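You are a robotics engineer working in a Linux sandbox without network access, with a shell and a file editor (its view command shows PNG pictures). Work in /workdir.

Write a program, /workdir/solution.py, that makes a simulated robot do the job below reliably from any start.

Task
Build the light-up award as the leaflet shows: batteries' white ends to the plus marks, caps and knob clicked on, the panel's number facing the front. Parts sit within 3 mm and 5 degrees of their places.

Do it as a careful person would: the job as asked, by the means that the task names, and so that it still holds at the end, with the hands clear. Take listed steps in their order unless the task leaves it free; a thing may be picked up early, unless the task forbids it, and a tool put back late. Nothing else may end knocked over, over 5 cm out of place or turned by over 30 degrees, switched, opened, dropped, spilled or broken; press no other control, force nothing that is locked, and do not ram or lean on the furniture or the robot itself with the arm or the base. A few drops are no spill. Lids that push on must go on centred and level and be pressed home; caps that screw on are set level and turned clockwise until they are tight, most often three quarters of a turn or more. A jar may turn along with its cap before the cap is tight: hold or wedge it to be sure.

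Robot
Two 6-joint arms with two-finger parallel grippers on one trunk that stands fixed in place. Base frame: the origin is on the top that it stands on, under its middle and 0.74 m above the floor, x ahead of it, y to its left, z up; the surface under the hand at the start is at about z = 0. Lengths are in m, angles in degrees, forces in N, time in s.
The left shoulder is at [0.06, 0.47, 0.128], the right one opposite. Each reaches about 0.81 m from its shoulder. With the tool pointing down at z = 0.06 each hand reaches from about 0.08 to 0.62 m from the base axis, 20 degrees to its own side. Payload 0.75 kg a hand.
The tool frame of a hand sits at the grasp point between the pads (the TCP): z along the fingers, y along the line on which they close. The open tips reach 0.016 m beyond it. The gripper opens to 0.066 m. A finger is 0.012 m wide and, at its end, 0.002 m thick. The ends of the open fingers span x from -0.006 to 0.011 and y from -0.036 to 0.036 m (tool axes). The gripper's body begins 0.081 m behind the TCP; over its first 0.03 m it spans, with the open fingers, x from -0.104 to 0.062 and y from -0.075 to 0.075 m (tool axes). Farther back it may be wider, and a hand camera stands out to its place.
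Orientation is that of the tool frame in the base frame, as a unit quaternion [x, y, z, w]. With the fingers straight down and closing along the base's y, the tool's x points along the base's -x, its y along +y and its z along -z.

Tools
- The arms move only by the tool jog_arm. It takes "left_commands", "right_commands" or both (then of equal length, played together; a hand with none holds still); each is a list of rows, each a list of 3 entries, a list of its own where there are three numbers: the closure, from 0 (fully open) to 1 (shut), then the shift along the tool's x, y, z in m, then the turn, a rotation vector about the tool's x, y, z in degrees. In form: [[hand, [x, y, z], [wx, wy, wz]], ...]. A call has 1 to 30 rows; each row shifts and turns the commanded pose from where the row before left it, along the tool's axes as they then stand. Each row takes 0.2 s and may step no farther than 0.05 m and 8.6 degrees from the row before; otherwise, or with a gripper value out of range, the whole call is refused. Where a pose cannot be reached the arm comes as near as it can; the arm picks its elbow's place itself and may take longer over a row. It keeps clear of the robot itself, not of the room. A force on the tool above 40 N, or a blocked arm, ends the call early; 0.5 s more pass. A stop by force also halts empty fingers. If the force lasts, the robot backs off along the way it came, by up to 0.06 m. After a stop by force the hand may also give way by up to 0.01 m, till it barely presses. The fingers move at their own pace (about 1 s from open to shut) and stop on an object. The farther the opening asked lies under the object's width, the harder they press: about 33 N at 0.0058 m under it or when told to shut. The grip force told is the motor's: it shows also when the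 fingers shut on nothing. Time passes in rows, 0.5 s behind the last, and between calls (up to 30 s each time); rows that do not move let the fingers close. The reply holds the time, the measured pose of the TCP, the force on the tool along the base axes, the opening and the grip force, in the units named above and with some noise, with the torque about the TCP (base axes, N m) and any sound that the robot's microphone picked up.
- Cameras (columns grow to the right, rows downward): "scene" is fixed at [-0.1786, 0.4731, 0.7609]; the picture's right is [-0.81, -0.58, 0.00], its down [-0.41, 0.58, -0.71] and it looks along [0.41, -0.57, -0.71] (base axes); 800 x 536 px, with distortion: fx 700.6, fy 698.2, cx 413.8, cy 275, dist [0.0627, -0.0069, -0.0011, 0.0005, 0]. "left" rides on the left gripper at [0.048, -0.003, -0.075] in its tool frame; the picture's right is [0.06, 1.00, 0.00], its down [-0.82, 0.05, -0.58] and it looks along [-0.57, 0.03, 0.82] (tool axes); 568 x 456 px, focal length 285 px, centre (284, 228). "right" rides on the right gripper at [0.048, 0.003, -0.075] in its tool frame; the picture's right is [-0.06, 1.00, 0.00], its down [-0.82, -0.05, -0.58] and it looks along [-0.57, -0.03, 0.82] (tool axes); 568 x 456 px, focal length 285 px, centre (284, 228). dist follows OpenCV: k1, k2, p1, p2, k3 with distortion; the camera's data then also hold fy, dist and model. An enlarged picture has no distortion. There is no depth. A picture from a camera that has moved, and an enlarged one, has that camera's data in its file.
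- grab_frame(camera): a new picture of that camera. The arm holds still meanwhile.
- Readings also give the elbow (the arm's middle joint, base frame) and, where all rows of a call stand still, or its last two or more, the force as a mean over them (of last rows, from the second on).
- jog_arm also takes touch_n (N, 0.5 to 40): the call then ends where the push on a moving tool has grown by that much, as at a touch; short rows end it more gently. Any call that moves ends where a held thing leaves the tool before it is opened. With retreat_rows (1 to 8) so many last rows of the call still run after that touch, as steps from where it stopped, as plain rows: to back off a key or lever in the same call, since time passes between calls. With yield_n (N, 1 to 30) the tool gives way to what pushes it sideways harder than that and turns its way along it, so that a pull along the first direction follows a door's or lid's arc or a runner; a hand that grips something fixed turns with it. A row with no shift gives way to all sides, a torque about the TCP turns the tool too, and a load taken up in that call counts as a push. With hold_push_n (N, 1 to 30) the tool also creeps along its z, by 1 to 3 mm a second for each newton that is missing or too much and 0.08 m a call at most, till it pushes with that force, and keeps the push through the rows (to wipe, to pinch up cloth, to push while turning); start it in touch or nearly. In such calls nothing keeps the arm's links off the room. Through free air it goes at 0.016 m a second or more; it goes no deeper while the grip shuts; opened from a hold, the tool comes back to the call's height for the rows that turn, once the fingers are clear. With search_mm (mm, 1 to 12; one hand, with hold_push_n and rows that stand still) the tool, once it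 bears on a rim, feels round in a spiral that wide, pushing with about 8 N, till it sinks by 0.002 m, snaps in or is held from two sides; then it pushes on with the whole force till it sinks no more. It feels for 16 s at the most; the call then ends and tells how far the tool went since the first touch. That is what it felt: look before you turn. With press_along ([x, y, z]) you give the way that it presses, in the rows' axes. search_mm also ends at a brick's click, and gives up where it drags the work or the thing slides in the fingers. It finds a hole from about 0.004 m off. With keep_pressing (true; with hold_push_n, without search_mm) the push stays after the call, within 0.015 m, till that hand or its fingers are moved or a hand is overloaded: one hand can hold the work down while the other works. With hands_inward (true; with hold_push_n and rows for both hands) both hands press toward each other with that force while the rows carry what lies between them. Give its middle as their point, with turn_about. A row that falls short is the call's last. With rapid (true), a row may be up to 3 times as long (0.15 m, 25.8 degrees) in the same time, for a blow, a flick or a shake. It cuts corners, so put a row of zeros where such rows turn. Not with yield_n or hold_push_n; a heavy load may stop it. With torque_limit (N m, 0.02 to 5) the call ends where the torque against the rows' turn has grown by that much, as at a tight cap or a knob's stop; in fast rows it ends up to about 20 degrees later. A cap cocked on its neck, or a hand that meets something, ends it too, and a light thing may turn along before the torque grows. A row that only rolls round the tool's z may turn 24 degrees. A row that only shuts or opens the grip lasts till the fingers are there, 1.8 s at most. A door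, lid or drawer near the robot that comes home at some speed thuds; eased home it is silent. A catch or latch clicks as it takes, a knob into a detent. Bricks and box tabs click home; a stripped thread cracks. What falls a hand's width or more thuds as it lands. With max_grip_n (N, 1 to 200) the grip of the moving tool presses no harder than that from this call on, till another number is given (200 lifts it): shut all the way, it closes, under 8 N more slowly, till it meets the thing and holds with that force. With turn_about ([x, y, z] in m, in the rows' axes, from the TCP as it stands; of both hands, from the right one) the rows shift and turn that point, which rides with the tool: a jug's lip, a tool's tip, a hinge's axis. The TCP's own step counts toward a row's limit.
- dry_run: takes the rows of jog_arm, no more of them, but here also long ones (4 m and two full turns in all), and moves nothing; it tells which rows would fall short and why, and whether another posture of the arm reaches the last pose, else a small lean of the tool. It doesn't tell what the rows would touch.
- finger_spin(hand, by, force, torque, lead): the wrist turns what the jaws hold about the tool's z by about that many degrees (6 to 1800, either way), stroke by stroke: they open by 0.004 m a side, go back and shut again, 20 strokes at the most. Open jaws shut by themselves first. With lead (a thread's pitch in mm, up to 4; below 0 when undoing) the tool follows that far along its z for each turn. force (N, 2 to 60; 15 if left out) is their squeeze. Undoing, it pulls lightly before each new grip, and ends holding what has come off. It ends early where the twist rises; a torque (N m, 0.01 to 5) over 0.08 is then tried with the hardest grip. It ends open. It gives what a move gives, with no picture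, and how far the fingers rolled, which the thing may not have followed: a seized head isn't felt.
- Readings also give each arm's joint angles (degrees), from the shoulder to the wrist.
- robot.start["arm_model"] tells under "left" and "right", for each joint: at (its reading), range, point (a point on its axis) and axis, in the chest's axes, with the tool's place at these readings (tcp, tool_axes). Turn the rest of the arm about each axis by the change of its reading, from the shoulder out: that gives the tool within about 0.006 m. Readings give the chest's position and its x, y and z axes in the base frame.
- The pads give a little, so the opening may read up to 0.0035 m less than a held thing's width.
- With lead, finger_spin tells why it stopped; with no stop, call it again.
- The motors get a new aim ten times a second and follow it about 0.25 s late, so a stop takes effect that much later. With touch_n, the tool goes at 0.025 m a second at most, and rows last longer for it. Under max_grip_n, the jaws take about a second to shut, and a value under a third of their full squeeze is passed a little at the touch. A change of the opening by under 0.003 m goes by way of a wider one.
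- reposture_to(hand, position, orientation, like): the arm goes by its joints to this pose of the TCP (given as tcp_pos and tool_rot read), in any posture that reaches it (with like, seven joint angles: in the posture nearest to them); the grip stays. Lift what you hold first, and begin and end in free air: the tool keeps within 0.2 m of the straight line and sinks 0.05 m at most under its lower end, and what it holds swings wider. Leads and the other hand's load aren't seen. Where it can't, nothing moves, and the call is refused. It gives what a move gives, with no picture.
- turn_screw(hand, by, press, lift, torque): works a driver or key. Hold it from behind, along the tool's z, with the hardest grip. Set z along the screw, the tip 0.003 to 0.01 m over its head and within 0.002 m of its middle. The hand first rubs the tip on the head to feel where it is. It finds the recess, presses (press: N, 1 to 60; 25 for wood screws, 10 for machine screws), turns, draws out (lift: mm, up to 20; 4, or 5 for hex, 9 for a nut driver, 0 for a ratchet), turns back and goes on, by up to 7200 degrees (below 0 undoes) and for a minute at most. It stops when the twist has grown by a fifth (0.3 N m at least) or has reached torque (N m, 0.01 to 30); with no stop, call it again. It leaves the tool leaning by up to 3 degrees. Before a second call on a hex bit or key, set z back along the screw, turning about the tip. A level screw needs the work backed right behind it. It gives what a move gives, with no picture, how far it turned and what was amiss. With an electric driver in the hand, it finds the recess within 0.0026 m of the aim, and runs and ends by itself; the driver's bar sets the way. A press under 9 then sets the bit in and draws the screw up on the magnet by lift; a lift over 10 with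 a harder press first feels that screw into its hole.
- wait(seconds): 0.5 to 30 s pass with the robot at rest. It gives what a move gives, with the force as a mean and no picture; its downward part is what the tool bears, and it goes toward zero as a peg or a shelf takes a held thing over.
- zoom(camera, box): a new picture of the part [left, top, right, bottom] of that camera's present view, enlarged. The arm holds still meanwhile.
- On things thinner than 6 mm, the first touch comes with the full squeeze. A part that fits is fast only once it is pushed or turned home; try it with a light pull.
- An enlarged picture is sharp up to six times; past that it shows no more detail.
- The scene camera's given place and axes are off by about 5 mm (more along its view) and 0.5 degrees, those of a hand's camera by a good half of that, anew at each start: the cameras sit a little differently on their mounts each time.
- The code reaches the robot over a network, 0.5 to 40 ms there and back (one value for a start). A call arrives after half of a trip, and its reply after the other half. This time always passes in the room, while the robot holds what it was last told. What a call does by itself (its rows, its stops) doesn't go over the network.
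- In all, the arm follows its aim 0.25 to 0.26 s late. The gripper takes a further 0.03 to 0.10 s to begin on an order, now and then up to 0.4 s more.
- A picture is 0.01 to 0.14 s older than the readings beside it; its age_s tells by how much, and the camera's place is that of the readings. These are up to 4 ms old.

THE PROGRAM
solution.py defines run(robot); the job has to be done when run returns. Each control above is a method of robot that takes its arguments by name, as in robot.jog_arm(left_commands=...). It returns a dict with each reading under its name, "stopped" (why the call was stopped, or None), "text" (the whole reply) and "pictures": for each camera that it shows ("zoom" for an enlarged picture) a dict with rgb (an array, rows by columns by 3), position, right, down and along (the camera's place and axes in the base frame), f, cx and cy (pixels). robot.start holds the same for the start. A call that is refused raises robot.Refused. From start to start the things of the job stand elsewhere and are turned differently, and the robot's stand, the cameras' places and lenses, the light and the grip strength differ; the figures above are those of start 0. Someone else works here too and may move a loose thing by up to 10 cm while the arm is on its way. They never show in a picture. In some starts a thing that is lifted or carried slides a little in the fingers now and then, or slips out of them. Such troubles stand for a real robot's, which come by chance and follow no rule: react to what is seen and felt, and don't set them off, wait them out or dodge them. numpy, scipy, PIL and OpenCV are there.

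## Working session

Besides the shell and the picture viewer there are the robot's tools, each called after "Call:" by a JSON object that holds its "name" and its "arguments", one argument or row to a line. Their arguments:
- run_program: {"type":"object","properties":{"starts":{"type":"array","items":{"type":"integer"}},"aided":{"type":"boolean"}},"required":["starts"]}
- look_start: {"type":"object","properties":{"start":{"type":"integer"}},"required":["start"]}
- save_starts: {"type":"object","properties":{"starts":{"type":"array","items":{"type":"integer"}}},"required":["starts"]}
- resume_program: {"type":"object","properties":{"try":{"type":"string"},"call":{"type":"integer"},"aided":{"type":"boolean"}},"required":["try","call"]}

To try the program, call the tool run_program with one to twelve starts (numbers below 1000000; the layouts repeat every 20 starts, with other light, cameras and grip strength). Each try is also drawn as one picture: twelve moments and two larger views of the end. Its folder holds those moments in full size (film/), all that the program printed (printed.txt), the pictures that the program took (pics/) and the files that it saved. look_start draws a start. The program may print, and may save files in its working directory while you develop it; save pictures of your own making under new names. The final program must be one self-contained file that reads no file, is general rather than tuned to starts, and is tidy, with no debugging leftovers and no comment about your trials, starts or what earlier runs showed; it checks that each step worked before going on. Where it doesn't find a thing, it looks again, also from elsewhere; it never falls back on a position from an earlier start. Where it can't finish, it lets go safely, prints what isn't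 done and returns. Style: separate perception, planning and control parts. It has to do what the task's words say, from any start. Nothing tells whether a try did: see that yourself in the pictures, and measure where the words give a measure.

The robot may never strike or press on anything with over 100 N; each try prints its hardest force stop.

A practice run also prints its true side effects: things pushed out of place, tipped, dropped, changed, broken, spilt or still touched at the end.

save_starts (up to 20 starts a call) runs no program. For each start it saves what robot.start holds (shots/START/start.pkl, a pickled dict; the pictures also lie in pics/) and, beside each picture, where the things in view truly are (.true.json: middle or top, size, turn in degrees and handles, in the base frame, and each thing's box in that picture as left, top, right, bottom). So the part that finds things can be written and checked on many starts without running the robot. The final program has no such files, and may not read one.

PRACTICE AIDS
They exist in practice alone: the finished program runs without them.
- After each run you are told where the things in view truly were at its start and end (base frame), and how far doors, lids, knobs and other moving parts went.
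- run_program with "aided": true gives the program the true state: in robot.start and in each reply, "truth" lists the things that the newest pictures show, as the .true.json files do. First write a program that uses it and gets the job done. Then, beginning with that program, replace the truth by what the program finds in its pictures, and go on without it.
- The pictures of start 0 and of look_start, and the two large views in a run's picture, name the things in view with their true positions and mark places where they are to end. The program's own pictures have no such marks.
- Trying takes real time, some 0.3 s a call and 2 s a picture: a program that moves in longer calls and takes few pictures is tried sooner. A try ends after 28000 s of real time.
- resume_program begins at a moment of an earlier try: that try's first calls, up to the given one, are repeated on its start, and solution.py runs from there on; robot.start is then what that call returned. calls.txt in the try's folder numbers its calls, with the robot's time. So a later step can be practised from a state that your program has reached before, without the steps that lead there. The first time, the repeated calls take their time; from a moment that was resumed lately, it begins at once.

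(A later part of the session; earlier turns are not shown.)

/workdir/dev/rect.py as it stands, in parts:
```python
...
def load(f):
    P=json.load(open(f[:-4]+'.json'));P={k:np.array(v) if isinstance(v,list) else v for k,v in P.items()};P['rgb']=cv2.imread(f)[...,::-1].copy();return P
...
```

```bash
cd /workdir; cat dev/probe3.py dev/bm.py dev/ba.py; cat dev/p3.py | head -120
```

```text
import pickle
from scipy.optimize import least_squares
D=rot_y(np.pi)
def fingermask(v):
    m=(cv2.GaussianBlur(v.rgb,(0,0),1).max(2)<75).astype(np.uint8);m[:155]=0;m=cv2.morphologyEx(m,cv2.MORPH_OPEN,np.ones((5,5)))
    n,l,st,_=cv2.connectedComponentsWithStats(m);o=np.zeros_like(m)
    for i in range(1,n):
        if st[i,4]>2500 and st[i,1]+st[i,3]>=m.shape[0]-1: o[l==i]=1
    v.valid=cv2.dilate(o,np.ones((7,7)))==0
def boxof(v,X,m=1.3):
    u=v.project(X);c=(u.min(0)+u.max(0))/2;h=(u.max(0)-u.min(0))/2*m;W,H=v.size
    return [int(max(0,c[0]-h[0])),int(max(0,c[1]-h[1])),int(min(W,c[0]+h[0])),int(min(H,c[1]+h[1]))]
def corners(c,sz): return np.array([[c[0]+a*sz[0]/2,c[1]+b*sz[1]/2,c[2]+d*sz[2]/2] for a in(-1,1) for b in(-1,1) for d in(-1,1)])
def aim(Rm,at,dist,side=0): return pose(at-Rm@unit([-.2,side,1])*dist-Rm@[0.048,0,-0.075],Rm)
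def calib(a,B):
    rng=np.random.default_rng(2);E=[]
    while len(E)<12:
        Rm=turn(np.r_[rng.uniform(-30,30,2)*DEG*(len(E)%2),0])@rot_z(rng.uniform(-80,80)*DEG)@D
        T=aim(Rm,B[:3,3]+[0,0,.02],rng.uniform(.2,.27),rng.uniform(-.2,.2))
        if T[2,3]<.13 or a.leeway(T)<0 or a.line_to(T) is None: continue
        a.slide(T);v=a.look();fingermask(v);ray=unit(B[:3,3]-v.eye)
        gs=[pose(B[:3,3]+ray*d,turn(ray*x*DEG)) for x in(0,-3,3,-6,6) for d in(0,-.008,.008)]
        f=max([fit_shape([v],BASE,r[1],B,looseness(.03,.1),reaches=(8,6,4,3,2,2,2)) for r in search_shape(v,BASE,gs,0.035,0.001,keep=2)],key=lambda f:f.support)
        E.append((v.joints,inverse(v.camera)@f.place,np.linalg.cholesky(np.linalg.inv(np.linalg.inv(f.information)+np.diag(np.r_[[.0003]*3,[.05*DEG]*3]**2)))))
    sc=np.r_[[2*DEG]*6,[3*MM]*3,[.3*DEG]*3]
    cam=lambda x,q:stepped(a.arm.tool(q+x[:6]),x[6:])@a.given_mount
    r=least_squares(lambda y:np.concatenate([L.T@step_between(p,inverse(cam(y*sc,q))@B) for q,p,L in E]+[y]),np.zeros(12));x=r.x*sc
    a.offsets=x[:6];a.mount=stepped(np.eye(4),x[6:])@a.given_mount;print(a.side,'cal',r.cost,(x[:6]/DEG).round(2),(x[6:9]/MM).round(1))
def pack(v): return (v.rgb,v.camera,v.focal,v.centre)
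exec(open('/workdir/dev/s00_head.py').read());exec(open('/workdir/dev/s20_fit.py').read())
import pickle
np.set_printoptions(precision=2,suppress=True,linewidth=200)
P0=dict(H=29,rad=8,cx=41,cy=68,cr=4,fl=6,px=18,py=80,pr=4,pt=45,ptr=3.4,sx=-28,sr=3,st=45,str_=2.4,mx=0,m1=42.5,m2=12.5,ml=5,mw=1.5,
  bi=8,bo=11.5,b0=48,b1=61,b2=66,bh=12,ax=-17,ci=8,co=11,c1=44.5,c2=10.5,cw=3,ch=15,ply=55,plw=1,pll=5,plh=18,fi=52,fo=61,fl1=71,fy0=96,fy1=105,fl2=38,fh=9)
def base_shape(p,fence=True):
    class N: pass
    n=N();n.__dict__.update(p);s=Shape(2.5)
    o=rounded(-51,51,-95,95,n.rad);s.ring(o,n.H);s.ring(o,0,-1,weight=.5);s.uprights(o,0,n.H)
    c=rounded(-n.cx,n.cx,-n.cy,n.cy,n.cr);s.ring(c,n.H,pocket=True);s.ring(c,n.fl,pocket=True,weight=.5)
    for g in(-1,1):
        s.solid(rectangle(g*n.cx,g*51,-88,88),0,n.H);s.solid(rectangle(-44,44,g*n.cy,g*95),0,n.H);s.solid(rectangle(-51,51,g*n.cy,g*88),0,n.H)
    s.solid(rectangle(-45,45,-90,90),0,n.fl)
    for x,y,r,t,tr in((n.px,n.py,n.pr,n.pt,n.ptr),(n.px,-n.py,n.pr,n.pt,n.ptr),(n.sx,-n.py,n.sr,n.st,n.str_)):
        s.ring(circle(x,y,tr,16),t,weight=2);s.uprights(circle(x,y,r),n.H,t-1);s.solid(circle(x,y,r,8),n.H,t-1);s.ring(circle(x,y,r,16),n.H,-1)
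    for y in(n.m1,-n.m2): s.ring(rectangle(n.mx-n.mw,n.mx+n.mw,y-n.ml,y+n.ml),n.fl,weight=2)
    for y in(n.m2,-n.m1):
        w,l=n.mw,n.ml;q=[(w,w),(w,l),(-w,l)];pts=[]
        for k in range(4): pts+=[rot_z(k*math.pi/2)[:2,:2]@v+[n.mx,y] for v in q]
        s.ring(np.array(pts),n.fl,weight=2)
    for g in(-1,1):
        u=np.array([(n.bo,n.b0),(n.bo,n.b2),(-n.bo,n.b2),(-n.bo,n.b0),(-n.bi,n.b0),(-n.bi,n.b1),(n.bi,n.b1),(n.bi,n.b0)])*g+[n.px,0]
        s.ring(u,n.bh);s.ring(u,n.fl,-1,weight=.5)
        for e in(-1,1): s.solid(rectangle(n.px+e*n.bi,n.px+e*n.bo,g*n.b0,g*n.b2),n.fl,n.bh)
        s.solid(rectangle(n.px-n.bo,n.px+n.bo,g*n.b1,g*n.b2),n.fl,n.bh)
        for y in(g*n.c1,g*n.c2):
            s.prism(rectangle(n.ax+n.ci,n.ax+n.co,y-n.cw,y+n.cw),n.fl,n.ch,foot=.5);s.prism(rectangle(n.ax-n.co,n.ax-n.ci,y-n.cw,y+n.cw),n.fl,n.ch,foot=.5)
    for y in(-n.ply,0,n.ply): s.prism(rectangle(n.ax-n.pll,n.ax+n.pll,y-n.plw,y+n.plw),n.fl,n.plh,foot=0)
    if fence:
        s.prism(rectangle(n.fi,n.fo,-n.fl1,n.fl1),0,n.fh,weight=.5);s.prism(rectangle(-n.fo,-n.fi,-n.fl1,n.fl1),0,n.fh,weight=.5)
        s.prism(rectangle(-n.fl2,n.fl2,n.fy0,n.fy1),0,n.fh,weight=.5);s.prism(rectangle(-n.fl2,n.fl2,-n.fy1,-n.fy0),0,n.fh,weight=.5)
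    return s
def overlay(view,items,blockers=(),scale=1):
    im=cv2.resize(view.rgb[...,::-1],None,fx=scale,fy=scale,interpolation=cv2.INTER_CUBIC)
    for k,(sh,pl) in enumerate(items):
        s=EdgeSamples(view,sh,pl,blockers)
        for u in s.pixels: cv2.circle(im,tuple((((u+.5)*scale-.5)*16).round().astype(int).tolist()),12,[(0,255,0),(255,0,255),(255,255,0),(0,0,255)][k%4],-1,cv2.LINE_AA,4)
    return im
def fingermask(v):
    m=(cv2.GaussianBlur(v.rgb,(0,0),1).max(2)<75).astype(np.uint8);m=cv2.morphologyEx(m,cv2.MORPH_OPEN,np.ones((5,5)))
    n,l,st,_=cv2.connectedComponentsWithStats(m);o=np.zeros_like(m)
    for i in range(1,n):
        if st[i,4]>2500 and st[i,1]+st[i,3]>=m.shape[0]-1: o[l==i]=1
    v.valid=cv2.dilate(o,np.ones((7,7)))==0
exec(open('/workdir/dev/s05_kin.py').read())
P1=dict(H=28,rad=8,cx=41,cy=68,cr=4,fl=6,px=18,py=81,pr=4,pt=44,ptr=3.1,sx=-28,sr=3,st=45,str_=2.1,mx=0,m1=42.5,m2=12.5,ml=5,mw=1.4,
  bi=8,bo=11.7,b0=48.3,b1=61,b2=67,bh=12.5,ax=-18,ci=8,co=10.5,c1=44.5,c2=10.5,cw=3,ch=17,ply=55,plw=1,pll=5,plh=20.5,fi=52.5,fo=62,fl1=71.1,fy0=96.5,fy1=106,fl2=38,fh=9)
def fingermask(v):
    m=(cv2.GaussianBlur(v.rgb,(0,0),1).max(2)<75).astype(np.uint8);m[:155]=0;m=cv2.morphologyEx(m,cv2.MORPH_OPEN,np.ones((5,5)))
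    n,l,st,_=cv2.connectedComponentsWithStats(m);o=np.zeros_like(m)
    for i in range(1,n):
        if st[i,4]>2500 and st[i,1]+st[i,3]>=m.shape[0]-1: o[l==i]=1
    v.valid=cv2.dilate(o,np.ones((7,7)))==0
from bm import *
from scipy.spatial import cKDTree
def bundle(make,P,obs,fixed=(),iters=(4,3,2,2,2),prior=1.0):
    """obs: list of [views,place,blockers]"""
    P=dict(P);keys=[k for k in P if k not in fixed]
    for reach in iters:
        S=make(P);D=[]
        for k in keys:
            Q=dict(P);Q[k]+=1e-4;E=make(Q).edges
            if len(E)!=len(S.edges): Q[k]-=2e-4;D.append(-(make(Q).edges[:,:3]-S.edges[:,:3])/1e-4)
            else: D.append((E[:,:3]-S.edges[:,:3])/1e-4)
        D=np.array(D);tree=cKDTree(S.edges[:,:3]);H=np.eye(len(keys))/prior**2;g=np.zeros(len(keys));res=[]
        for o in obs:
            o[1]=fit_shape(o[0],S,o[1],o[1],looseness(.03,.1),o[2],reaches=(reach,reach)).place
            A=[];m=[];w=[]
            for v in o[0]:
                s=EdgeSamples(v,S,o[1],o[2])
                if not len(s.points): continue
                mi,c=s.find_edges(v,reach);J=edge_rates(v,s,o[1]);idx=tree.query(s.points)[1]
                A.append(np.c_[J,np.einsum('nj,knj->nk',J[:,:3],D[:,idx])]);m.append(mi);w.append(s.weights*np.minimum(c/.18,1)/(1+(mi/(.4*reach))**2)**2);res.append(mi[c>0])
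            A=np.vstack(A);m=np.concatenate(m);w=np.concatenate(w);N=A.T@(A*w[:,None]);b=A.T@(m*w);N[:6,:6]+=looseness(.03,.1)
            K=np.linalg.solve(N[:6,:6],N[:6,6:]);H+=N[6:,6:]-N[6:,:6]@K;g+=b[6:]-K.T@b[:6]
        d=np.linalg.solve(H,g)
        for k,x in zip(keys,d): P[k]+=x
        print('median res',np.median(np.abs(np.concatenate(res))),'max step',np.abs(d).max())
    sd=np.sqrt(np.diag(np.linalg.inv(H)))
    print(' '.join('%s=%.2f(%.2f)'%(k,P[k],s) for k,s in zip(keys,sd)))
    return P
if __name__=='__main__':
    from rect import load
    out=pickle.load(open('fits.pkl','rb'));obs=[];S=base_shape(P0)
    for st,e,pl in out:
        if e['h']=='right' and e['tag'] in(0,2,3,4,6,8) or e['h']=='left' and e['tag']==2:
            vs=[View.of(e['pic']),View.of(e['zoom'])];obs.append([vs,pl,()])
    for f,B in(('002_start13/pics/011_zoom',[.307,.1,.015]),('004_start3/pics/003_zoom',[.257,0,.015]),('004_start5/pics/003_zoom',[.257,0,.015])):
        v=View.of(load('../runs/'+f+'.png'));B=pose(B);r=search_shape(v,S,[B],.02,.0007)[0]
        ft=fit_shape([v],S,r[1],B,looseness(.01,.01),reaches=(10,8,6,4,3));print(r[0],ft.support,(ft.place[:3,3]-B[:3,3])*1e3);obs.append([[v],ft.place,()])
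    P=bundle(base_shape,P0,obs,iters=(6,5,4,3,2,2,2))
    pickle.dump(P,open('P.pkl','wb'))
    cv2.imwrite('../a.png',overlay(obs[-3][0][0],[(base_shape(P),obs[-3][1])],scale=2)[40:1076,200:1420])
def run(robot):
    np.set_printoptions(precision=2,suppress=True,linewidth=200)
    B=pose([0.257,0,0.015]);L,R=Hand(robot,'left'),Hand(robot,'right');out=[]
    truth={}
    for t in robot.start['truth']: truth.setdefault(t['name'],t)
    S=View.of(robot.start['pictures']['scene'])
    L.slide(pose([0.33,0.42,0.26],D));R.slide(pose([0.33,-0.42,0.26],D))
    out.append(('scene base',pack(View.of(robot.zoom(camera='scene',box=boxof(S,corners(B[:3,3]+[0,0,.02],[.11,.2,.05]),1.1))['pictures']['zoom']))))
    rng=np.random.default_rng(0)
    for a,sg,names in((R,-1,['slotted cover','dome cap','dimmer knob']),(L,1,['led bar','teal battery','engraved panel'])):
        a.slide(pose([0.28,sg*0.1,0.24],D));calib(a,B)
        for k in range(8):
            T=pose(B[:3,3]+[rng.uniform(-.03,.03),rng.uniform(-.06,.06),.09],rot_z(rng.uniform(-1,1))@D)
            if a.leeway(T)<0: continue
            a.slide(raised(T,.04));a.slide(T);m0=a.miss(T,[0,0,0]);n=len(a.sounds);t0=robot.wait(seconds=.5)['time']
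            ok=a.settle(T,across=.3*MM);t1=robot.wait(seconds=.5)['time'];s='%s first %s ok %s n %.0f '%(a.side,m0[:3]*1e3,ok,(t1-t0-.5)/.92)
            for i in range(1,7):
                G=raised(T,-.003*i);a.nudge(a.joints_for(G)-a.joints);s+=str((a.miss(G,[0,0,0])[:3]*1e3).round(1))
            print(s)
        for yaw in(0,90,45):
            T=pose([.22,sg*.14,.17],rot_z(yaw*DEG)@D);a.slide(T)
            for w in((.066,.0) if yaw<90 else (.03,)):
                a.open_to(w);a.open_to(w)
                out.append(('hand',a.side,a.tool,a.width,a.mount,pack(View.of(robot.zoom(camera='scene',box=boxof(S,corners(T[:3,3]+[0,0,.09],[.2,.2,.22]),1.0))['pictures']['zoom'])),pack(a.look()),pack(a.look([134,110,434,290]))))
        a.open_to(.066)
        for n in names:
            t=truth[n];c=np.array(t['centre']);r=max(t['size'])
            for yaw,tilt in((0,0),(70,20),(-70,20),(0,35)):
                Rm=rot_z(yaw*DEG)@rot_y(-tilt*DEG)@D
                T=aim(Rm,c,{'slotted cover':.24,'engraved panel':.26}.get(n,.16))
                if n=='engraved panel': T[2,3]=max(T[2,3],.2)
                U=pose(np.r_[T[:2,3],.22],Rm)
                if T[2,3]<.07 or a.leeway(T)<0 or a.line_to(U) is None: continue
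                a.slide(U);a.slide(T);v=a.look();z=a.look(boxof(v,corners(c,[r,r,t['size'][2]]),1.1 if r>.06 else 1.5));out.append((n,t,pack(v),pack(z)));a.slide(U)
        a.slide(pose([0.33,sg*0.42,0.26],D))
    pickle.dump(out,open('log.pkl','wb'))
```

View /workdir/start0/pics/000_scene.png

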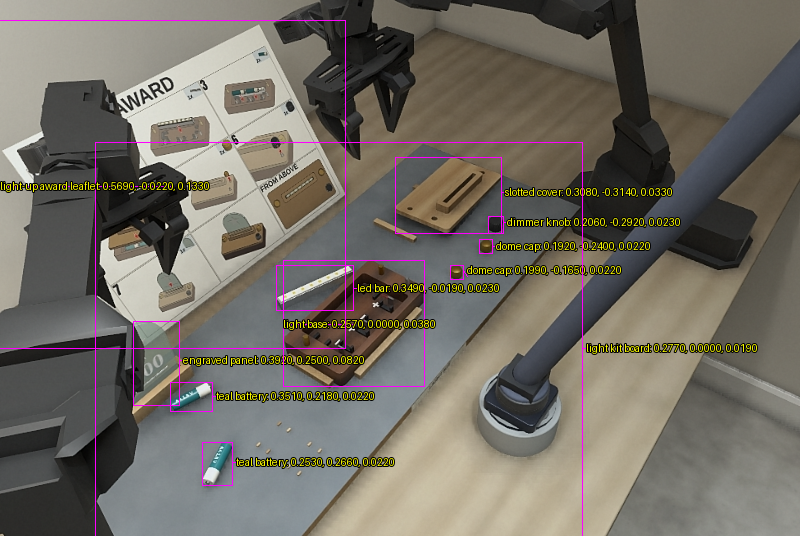

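```bash
cd /workdir/dev; cat > t10.py <<'E'
from bm import *
L=pickle.load(open('../runs/006_start5/log.pkl','rb'))
import os
os.makedirs('/tmp/v',exist_ok=True)
for i,e in enumerate(L):
    if e[0]=='hand':
        print(i,e[0],e[1],e[2][:3,3],e[3])
        for k,n in((5,'s'),(6,'f'),(7,'z')): cv2.imwrite(f'/tmp/v/{i}{n}.png',e[k][0][...,::-1])
    elif e[0]=='scene base': cv2.imwrite(f'/tmp/v/{i}s.png',e[1][0][...,::-1])
    else:
        print(i,e[0],e[1])
        for k,n in((2,'f'),(3,'z')): cv2.imwrite(f'/tmp/v/{i}{n}.png',e[k][0][...,::-1])
E
python t10.py; cat ../mont.py; cat ../shots/6/pics/*scene.true.json | python -c "
import json,sys
d=json.load(sys.stdin)
for t in (d if isinstance(d,list) else d['things']): print(t)
"
```

```text
1 hand right [ 0.22 -0.14  0.17] 0.0659
2 hand right [ 0.22 -0.14  0.17] 0.0
3 hand right [ 0.22 -0.14  0.17] 0.03
4 hand right [ 0.22 -0.14  0.17] 0.0659
5 hand right [ 0.22 -0.14  0.17] 0.0
6 slotted cover {'name': 'slotted cover', 'centre': [0.368, -0.271, 0.034], 'size': [0.19, 0.102, 0.022], 'yaw': 57.0, 'tilt': 0, 'foot_top_z': [0.023, 0.045]}
7 slotted cover {'name': 'slotted cover', 'centre': [0.368, -0.271, 0.034], 'size': [0.19, 0.102, 0.022], 'yaw': 57.0, 'tilt': 0, 'foot_top_z': [0.023, 0.045]}
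8 slotted cover {'name': 'slotted cover', 'centre': [0.368, -0.271, 0.034], 'size': [0.19, 0.102, 0.022], 'yaw': 57.0, 'tilt': 0, 'foot_top_z': [0.023, 0.045]}
9 slotted cover {'name': 'slotted cover', 'centre': [0.368, -0.271, 0.034], 'size': [0.19, 0.102, 0.022], 'yaw': 57.0, 'tilt': 0, 'foot_top_z': [0.023, 0.045]}
10 dome cap {'name': 'dome cap', 'centre': [0.192, -0.18, 0.022], 'size': [0.019, 0.018, 0.014], 'yaw': -90.0, 'tilt': 0, 'foot_top_z': [0.015, 0.029]}
11 dome cap {'name': 'dome cap', 'centre': [0.192, -0.18, 0.022], 'size': [0.019, 0.018, 0.014], 'yaw': -90.0, 'tilt': 0, 'foot_top_z': [0.015, 0.029]}
12 dome cap {'name': 'dome cap', 'centre': [0.192, -0.18, 0.022], 'size': [0.019, 0.018, 0.014], 'yaw': -90.0, 'tilt': 0, 'foot_top_z': [0.015, 0.029]}
13 dome cap {'name': 'dome cap', 'centre': [0.192, -0.18, 0.022], 'size': [0.019, 0.018, 0.014], 'yaw': -90.0, 'tilt': 0, 'foot_top_z': [0.015, 0.029]}
14 dimmer knob {'name': 'dimmer knob', 'centre': [0.208, -0.263, 0.023], 'size': [0.023, 0.022, 0.016], 'yaw': 81.0, 'tilt': 0, 'foot_top_z': [0.015, 0.032]}
15 dimmer knob {'name': 'dimmer knob', 'centre': [0.208, -0.263, 0.023], 'size': [0.023, 0.022, 0.016], 'yaw': 81.0, 'tilt': 0, 'foot_top_z': [0.015, 0.032]}
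16 dimmer knob {'name': 'dimmer knob', 'centre': [0.208, -0.263, 0.023], 'size': [0.023, 0.022, 0.016], 'yaw': 81.0, 'tilt': 0, 'foot_top_z': [0.015, 0.032]}
17 dimmer knob {'name': 'dimmer knob', 'centre': [0.208, -0.263, 0.023], 'size': [0.023, 0.022, 0.016], 'yaw': 81.0, 'tilt': 0, 'foot_top_z': [0.015, 0.032]}
18 hand left [0.22 0.14 0.17] 0.0659
19 hand left [0.22 0.14 0.17] 0.0
20 hand left [0.22 0.14 0.17] 0.03
21 hand left [0.22 0.14 0.17] 0.0659
22 hand left [0.22 0.14 0.17] 0.0
23 led bar {'name': 'led bar', 'centre': [0.188, 0.309, 0.023], 'size': [0.12, 0.014, 0.016], 'yaw': 6.0, 'tilt': 0, 'foot_top_z': [0.015, 0.031]}
24 led bar {'name': 'led bar', 'centre': [0.188, 0.309, 0.023], 'size': [0.12, 0.014, 0.016], 'yaw': 6.0, 'tilt': 0, 'foot_top_z': [0.015, 0.031]}
25 led bar {'name': 'led bar', 'centre': [0.188, 0.309, 0.023], 'size': [0.12, 0.014, 0.016], 'yaw': 6.0, 'tilt': 0, 'foot_top_z': [0.015, 0.031]}
26 led bar {'name': 'led bar', 'centre': [0.188, 0.309, 0.023], 'size': [0.12, 0.014, 0.016], 'yaw': 6.0, 'tilt': 0, 'foot_top_z': [0.015, 0.031]}
27 engraved panel {'name': 'engraved panel', 'centre': [0.392, 0.25, 0.082], 'size': [0.1, 0.006, 0.134], 'yaw': -90.0, 'tilt': 0, 'foot_top_z': [0.015, 0.149]}
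28 engraved panel {'name': 'engraved panel', 'centre': [0.392, 0.25, 0.082], 'size': [0.1, 0.006, 0.134], 'yaw': -90.0, 'tilt': 0, 'foot_top_z': [0.015, 0.149]}
29 engraved panel {'name': 'engraved panel', 'centre': [0.392, 0.25, 0.082], 'size': [0.1, 0.006, 0.134], 'yaw': -90.0, 'tilt': 0, 'foot_top_z': [0.015, 0.149]}
30 engraved panel {'name': 'engraved panel', 'centre': [0.392, 0.25, 0.082], 'size': [0.1, 0.006, 0.134], 'yaw': -90.0, 'tilt': 0, 'foot_top_z': [0.015, 0.149]}
import sys,cv2,numpy as np
# usage: mont.py out cols scale files...
out,cols,sc=sys.argv[1],int(sys.argv[2]),float(sys.argv[3])
ims=[cv2.imread(f) for f in sys.argv[4:]]
ims=[cv2.resize(i,None,fx=sc,fy=sc,interpolation=cv2.INTER_AREA if sc<1 else cv2.INTER_CUBIC) for i in ims]
h=max(i.shape[0] for i in ims);w=max(i.shape[1] for i in ims)
rows=(len(ims)+cols-1)//cols
M=np.zeros((rows*h,cols*w,3),np.uint8)
for k,i in enumerate(ims):
    r,c=divmod(k,cols);M[r*h:r*h+i.shape[0],c*w:c*w+i.shape[1]]=i
    cv2.putText(M,sys.argv[4+k].split('/')[-1][:-4],(c*w+3,r*h+12),0,0.4,(0,255,255),1)
cv2.imwrite(out,M)
{'name': 'led bar', 'centre': [0.574, 0.209, 0.007], 'size': [0.12, 0.014, 0.016], 'yaw': 77.0, 'tilt': 90, 'foot_top_z': [0.0, 0.014], 'box': [122, 374, 203, 445]}
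{'name': 'slotted cover', 'centre': [0.432, -0.386, 0.034], 'size': [0.19, 0.102, 0.022], 'yaw': 139.0, 'tilt': 0, 'foot_top_z': [0.023, 0.045], 'box': [412, 121, 504, 209]}
{'name': 'engraved panel', 'centre': [0.492, 0.15, 0.082], 'size': [0.1, 0.006, 0.134], 'yaw': -90.0, 'tilt': 0, 'foot_top_z': [0.015, 0.149], 'box': [196, 329, 259, 422]}
{'name': 'teal battery', 'centre': [0.263, -0.087, 0.022], 'size': [0.05, 0.014, 0.014], 'yaw': 162.0, 'tilt': 0, 'foot_top_z': [0.015, 0.029], 'box': [451, 318, 481, 348]}
{'name': 'teal battery', 'centre': [0.397, 0.174, 0.022], 'size': [0.05, 0.014, 0.014], 'yaw': -139.0, 'tilt': 0, 'foot_top_z': [0.015, 0.029], 'box': [264, 431, 305, 450]}
{'name': 'dome cap', 'centre': [0.277, -0.164, 0.022], 'size': [0.019, 0.018, 0.014], 'yaw': 89.0, 'tilt': 0, 'foot_top_z': [0.015, 0.029], 'box': [473, 285, 487, 299]}
{'name': 'dome cap', 'centre': [0.292, -0.34, 0.022], 'size': [0.019, 0.018, 0.014], 'yaw': -90.0, 'tilt': 0, 'foot_top_z': [0.015, 0.029], 'box': [512, 205, 524, 218]}
{'name': 'dimmer knob', 'centre': [0.292, -0.41, 0.023], 'size': [0.023, 0.022, 0.016], 'yaw': -90.0, 'tilt': 0, 'foot_top_z': [0.015, 0.032], 'box': [529, 175, 543, 192]}
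{'name': 'light base', 'centre': [0.357, -0.1, 0.038], 'size': [0.19, 0.102, 0.045], 'yaw': -90.0, 'tilt': 0, 'foot_top_z': [0.015, 0.06], 'box': [382, 237, 471, 365]}
{'name': 'light kit board', 'centre': [0.377, -0.1, 0.019], 'size': [0.84, 0.32, 0.037], 'yaw': -90.0, 'tilt': 0, 'foot_top_z': [0.0, 0.037], 'box': [124, 111, 601, 553]}
{'name': 'light-up award leaflet', 'centre': [0.661, -0.088, 0.133], 'size': [0.42, 0.193, 0.265], 'yaw': -92.0, 'tilt': 0, 'foot_top_z': [0.0, 0.265], 'box': [49, 16, 366, 362]}
```

```bash
cd /workdir; python mont.py a.png 3 1 /tmp/v/{1s,2s,3s,4s,1f,2f}.png; python mont.py b.png 3 1 /tmp/v/{6z,7z,8z,9z,6f,9f}.png
```

```text
(no output)
```

View /workdir/a.png

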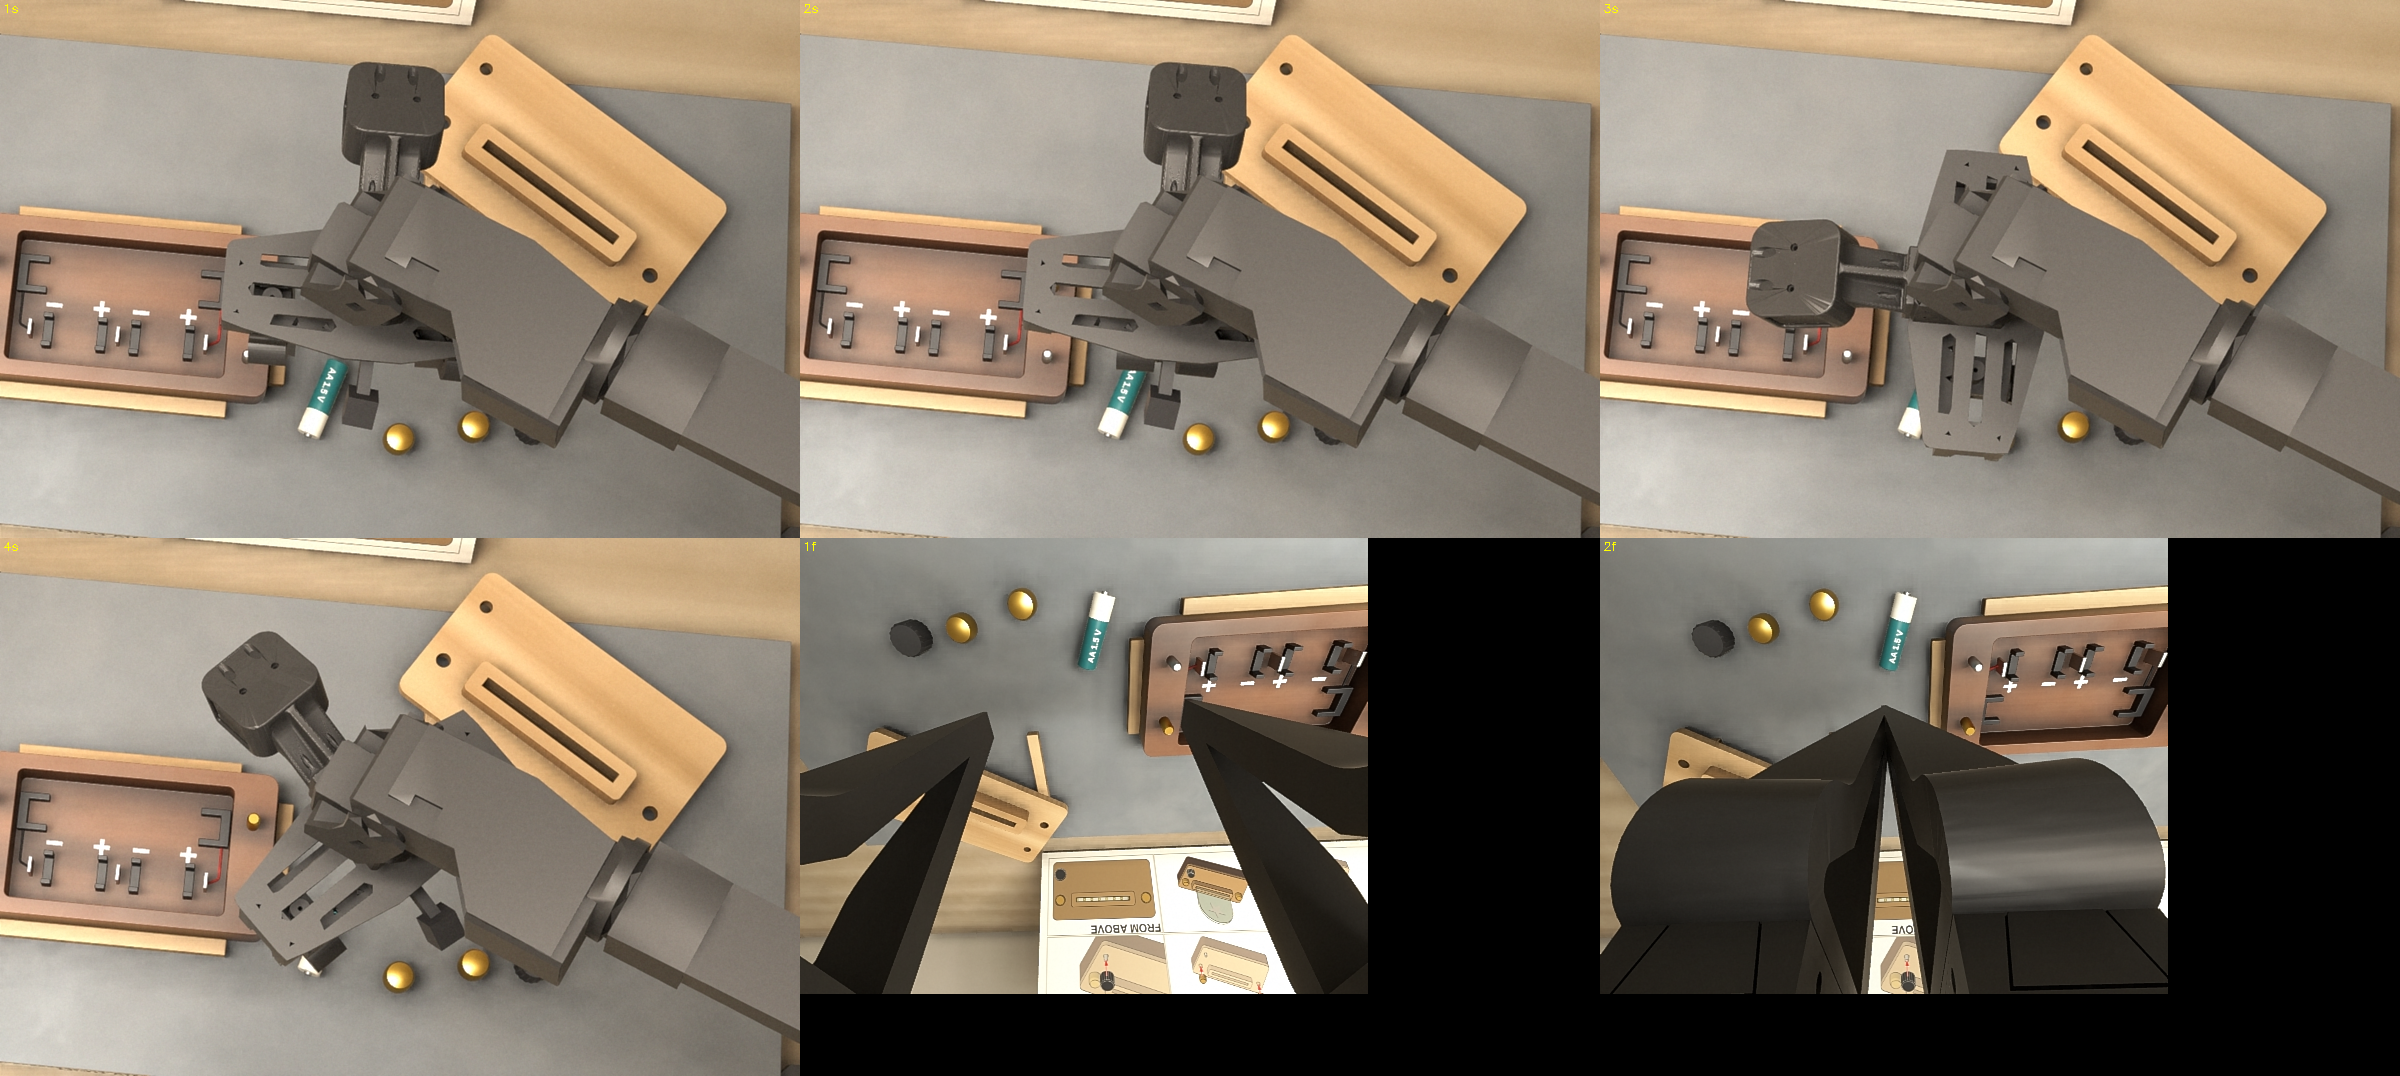

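View /workdir/b.png

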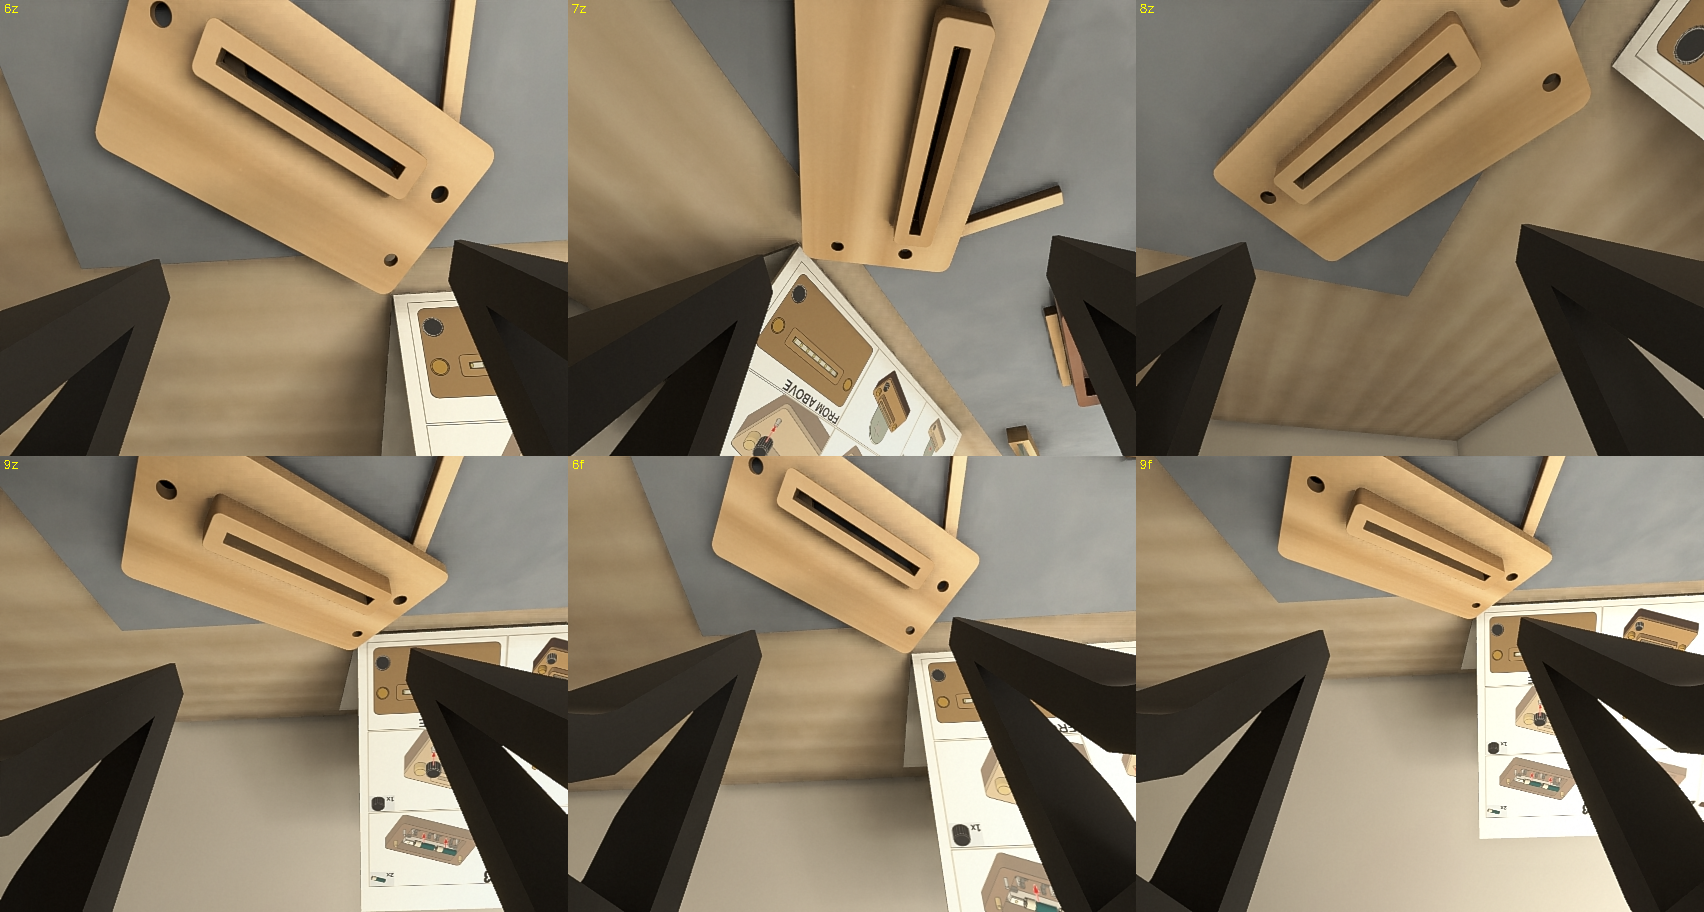

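```bash
cd /workdir; python mont.py a.png 4 0.85 /tmp/v/{10z,11z,13z,14z,15z,17z,23z,24z,26z,27z,28z,30z}.png; python mont.py b.png 3 1 /tmp/v/{1z,2z,3z,18z,19z,20z}.png
```

```text
(no output)
```

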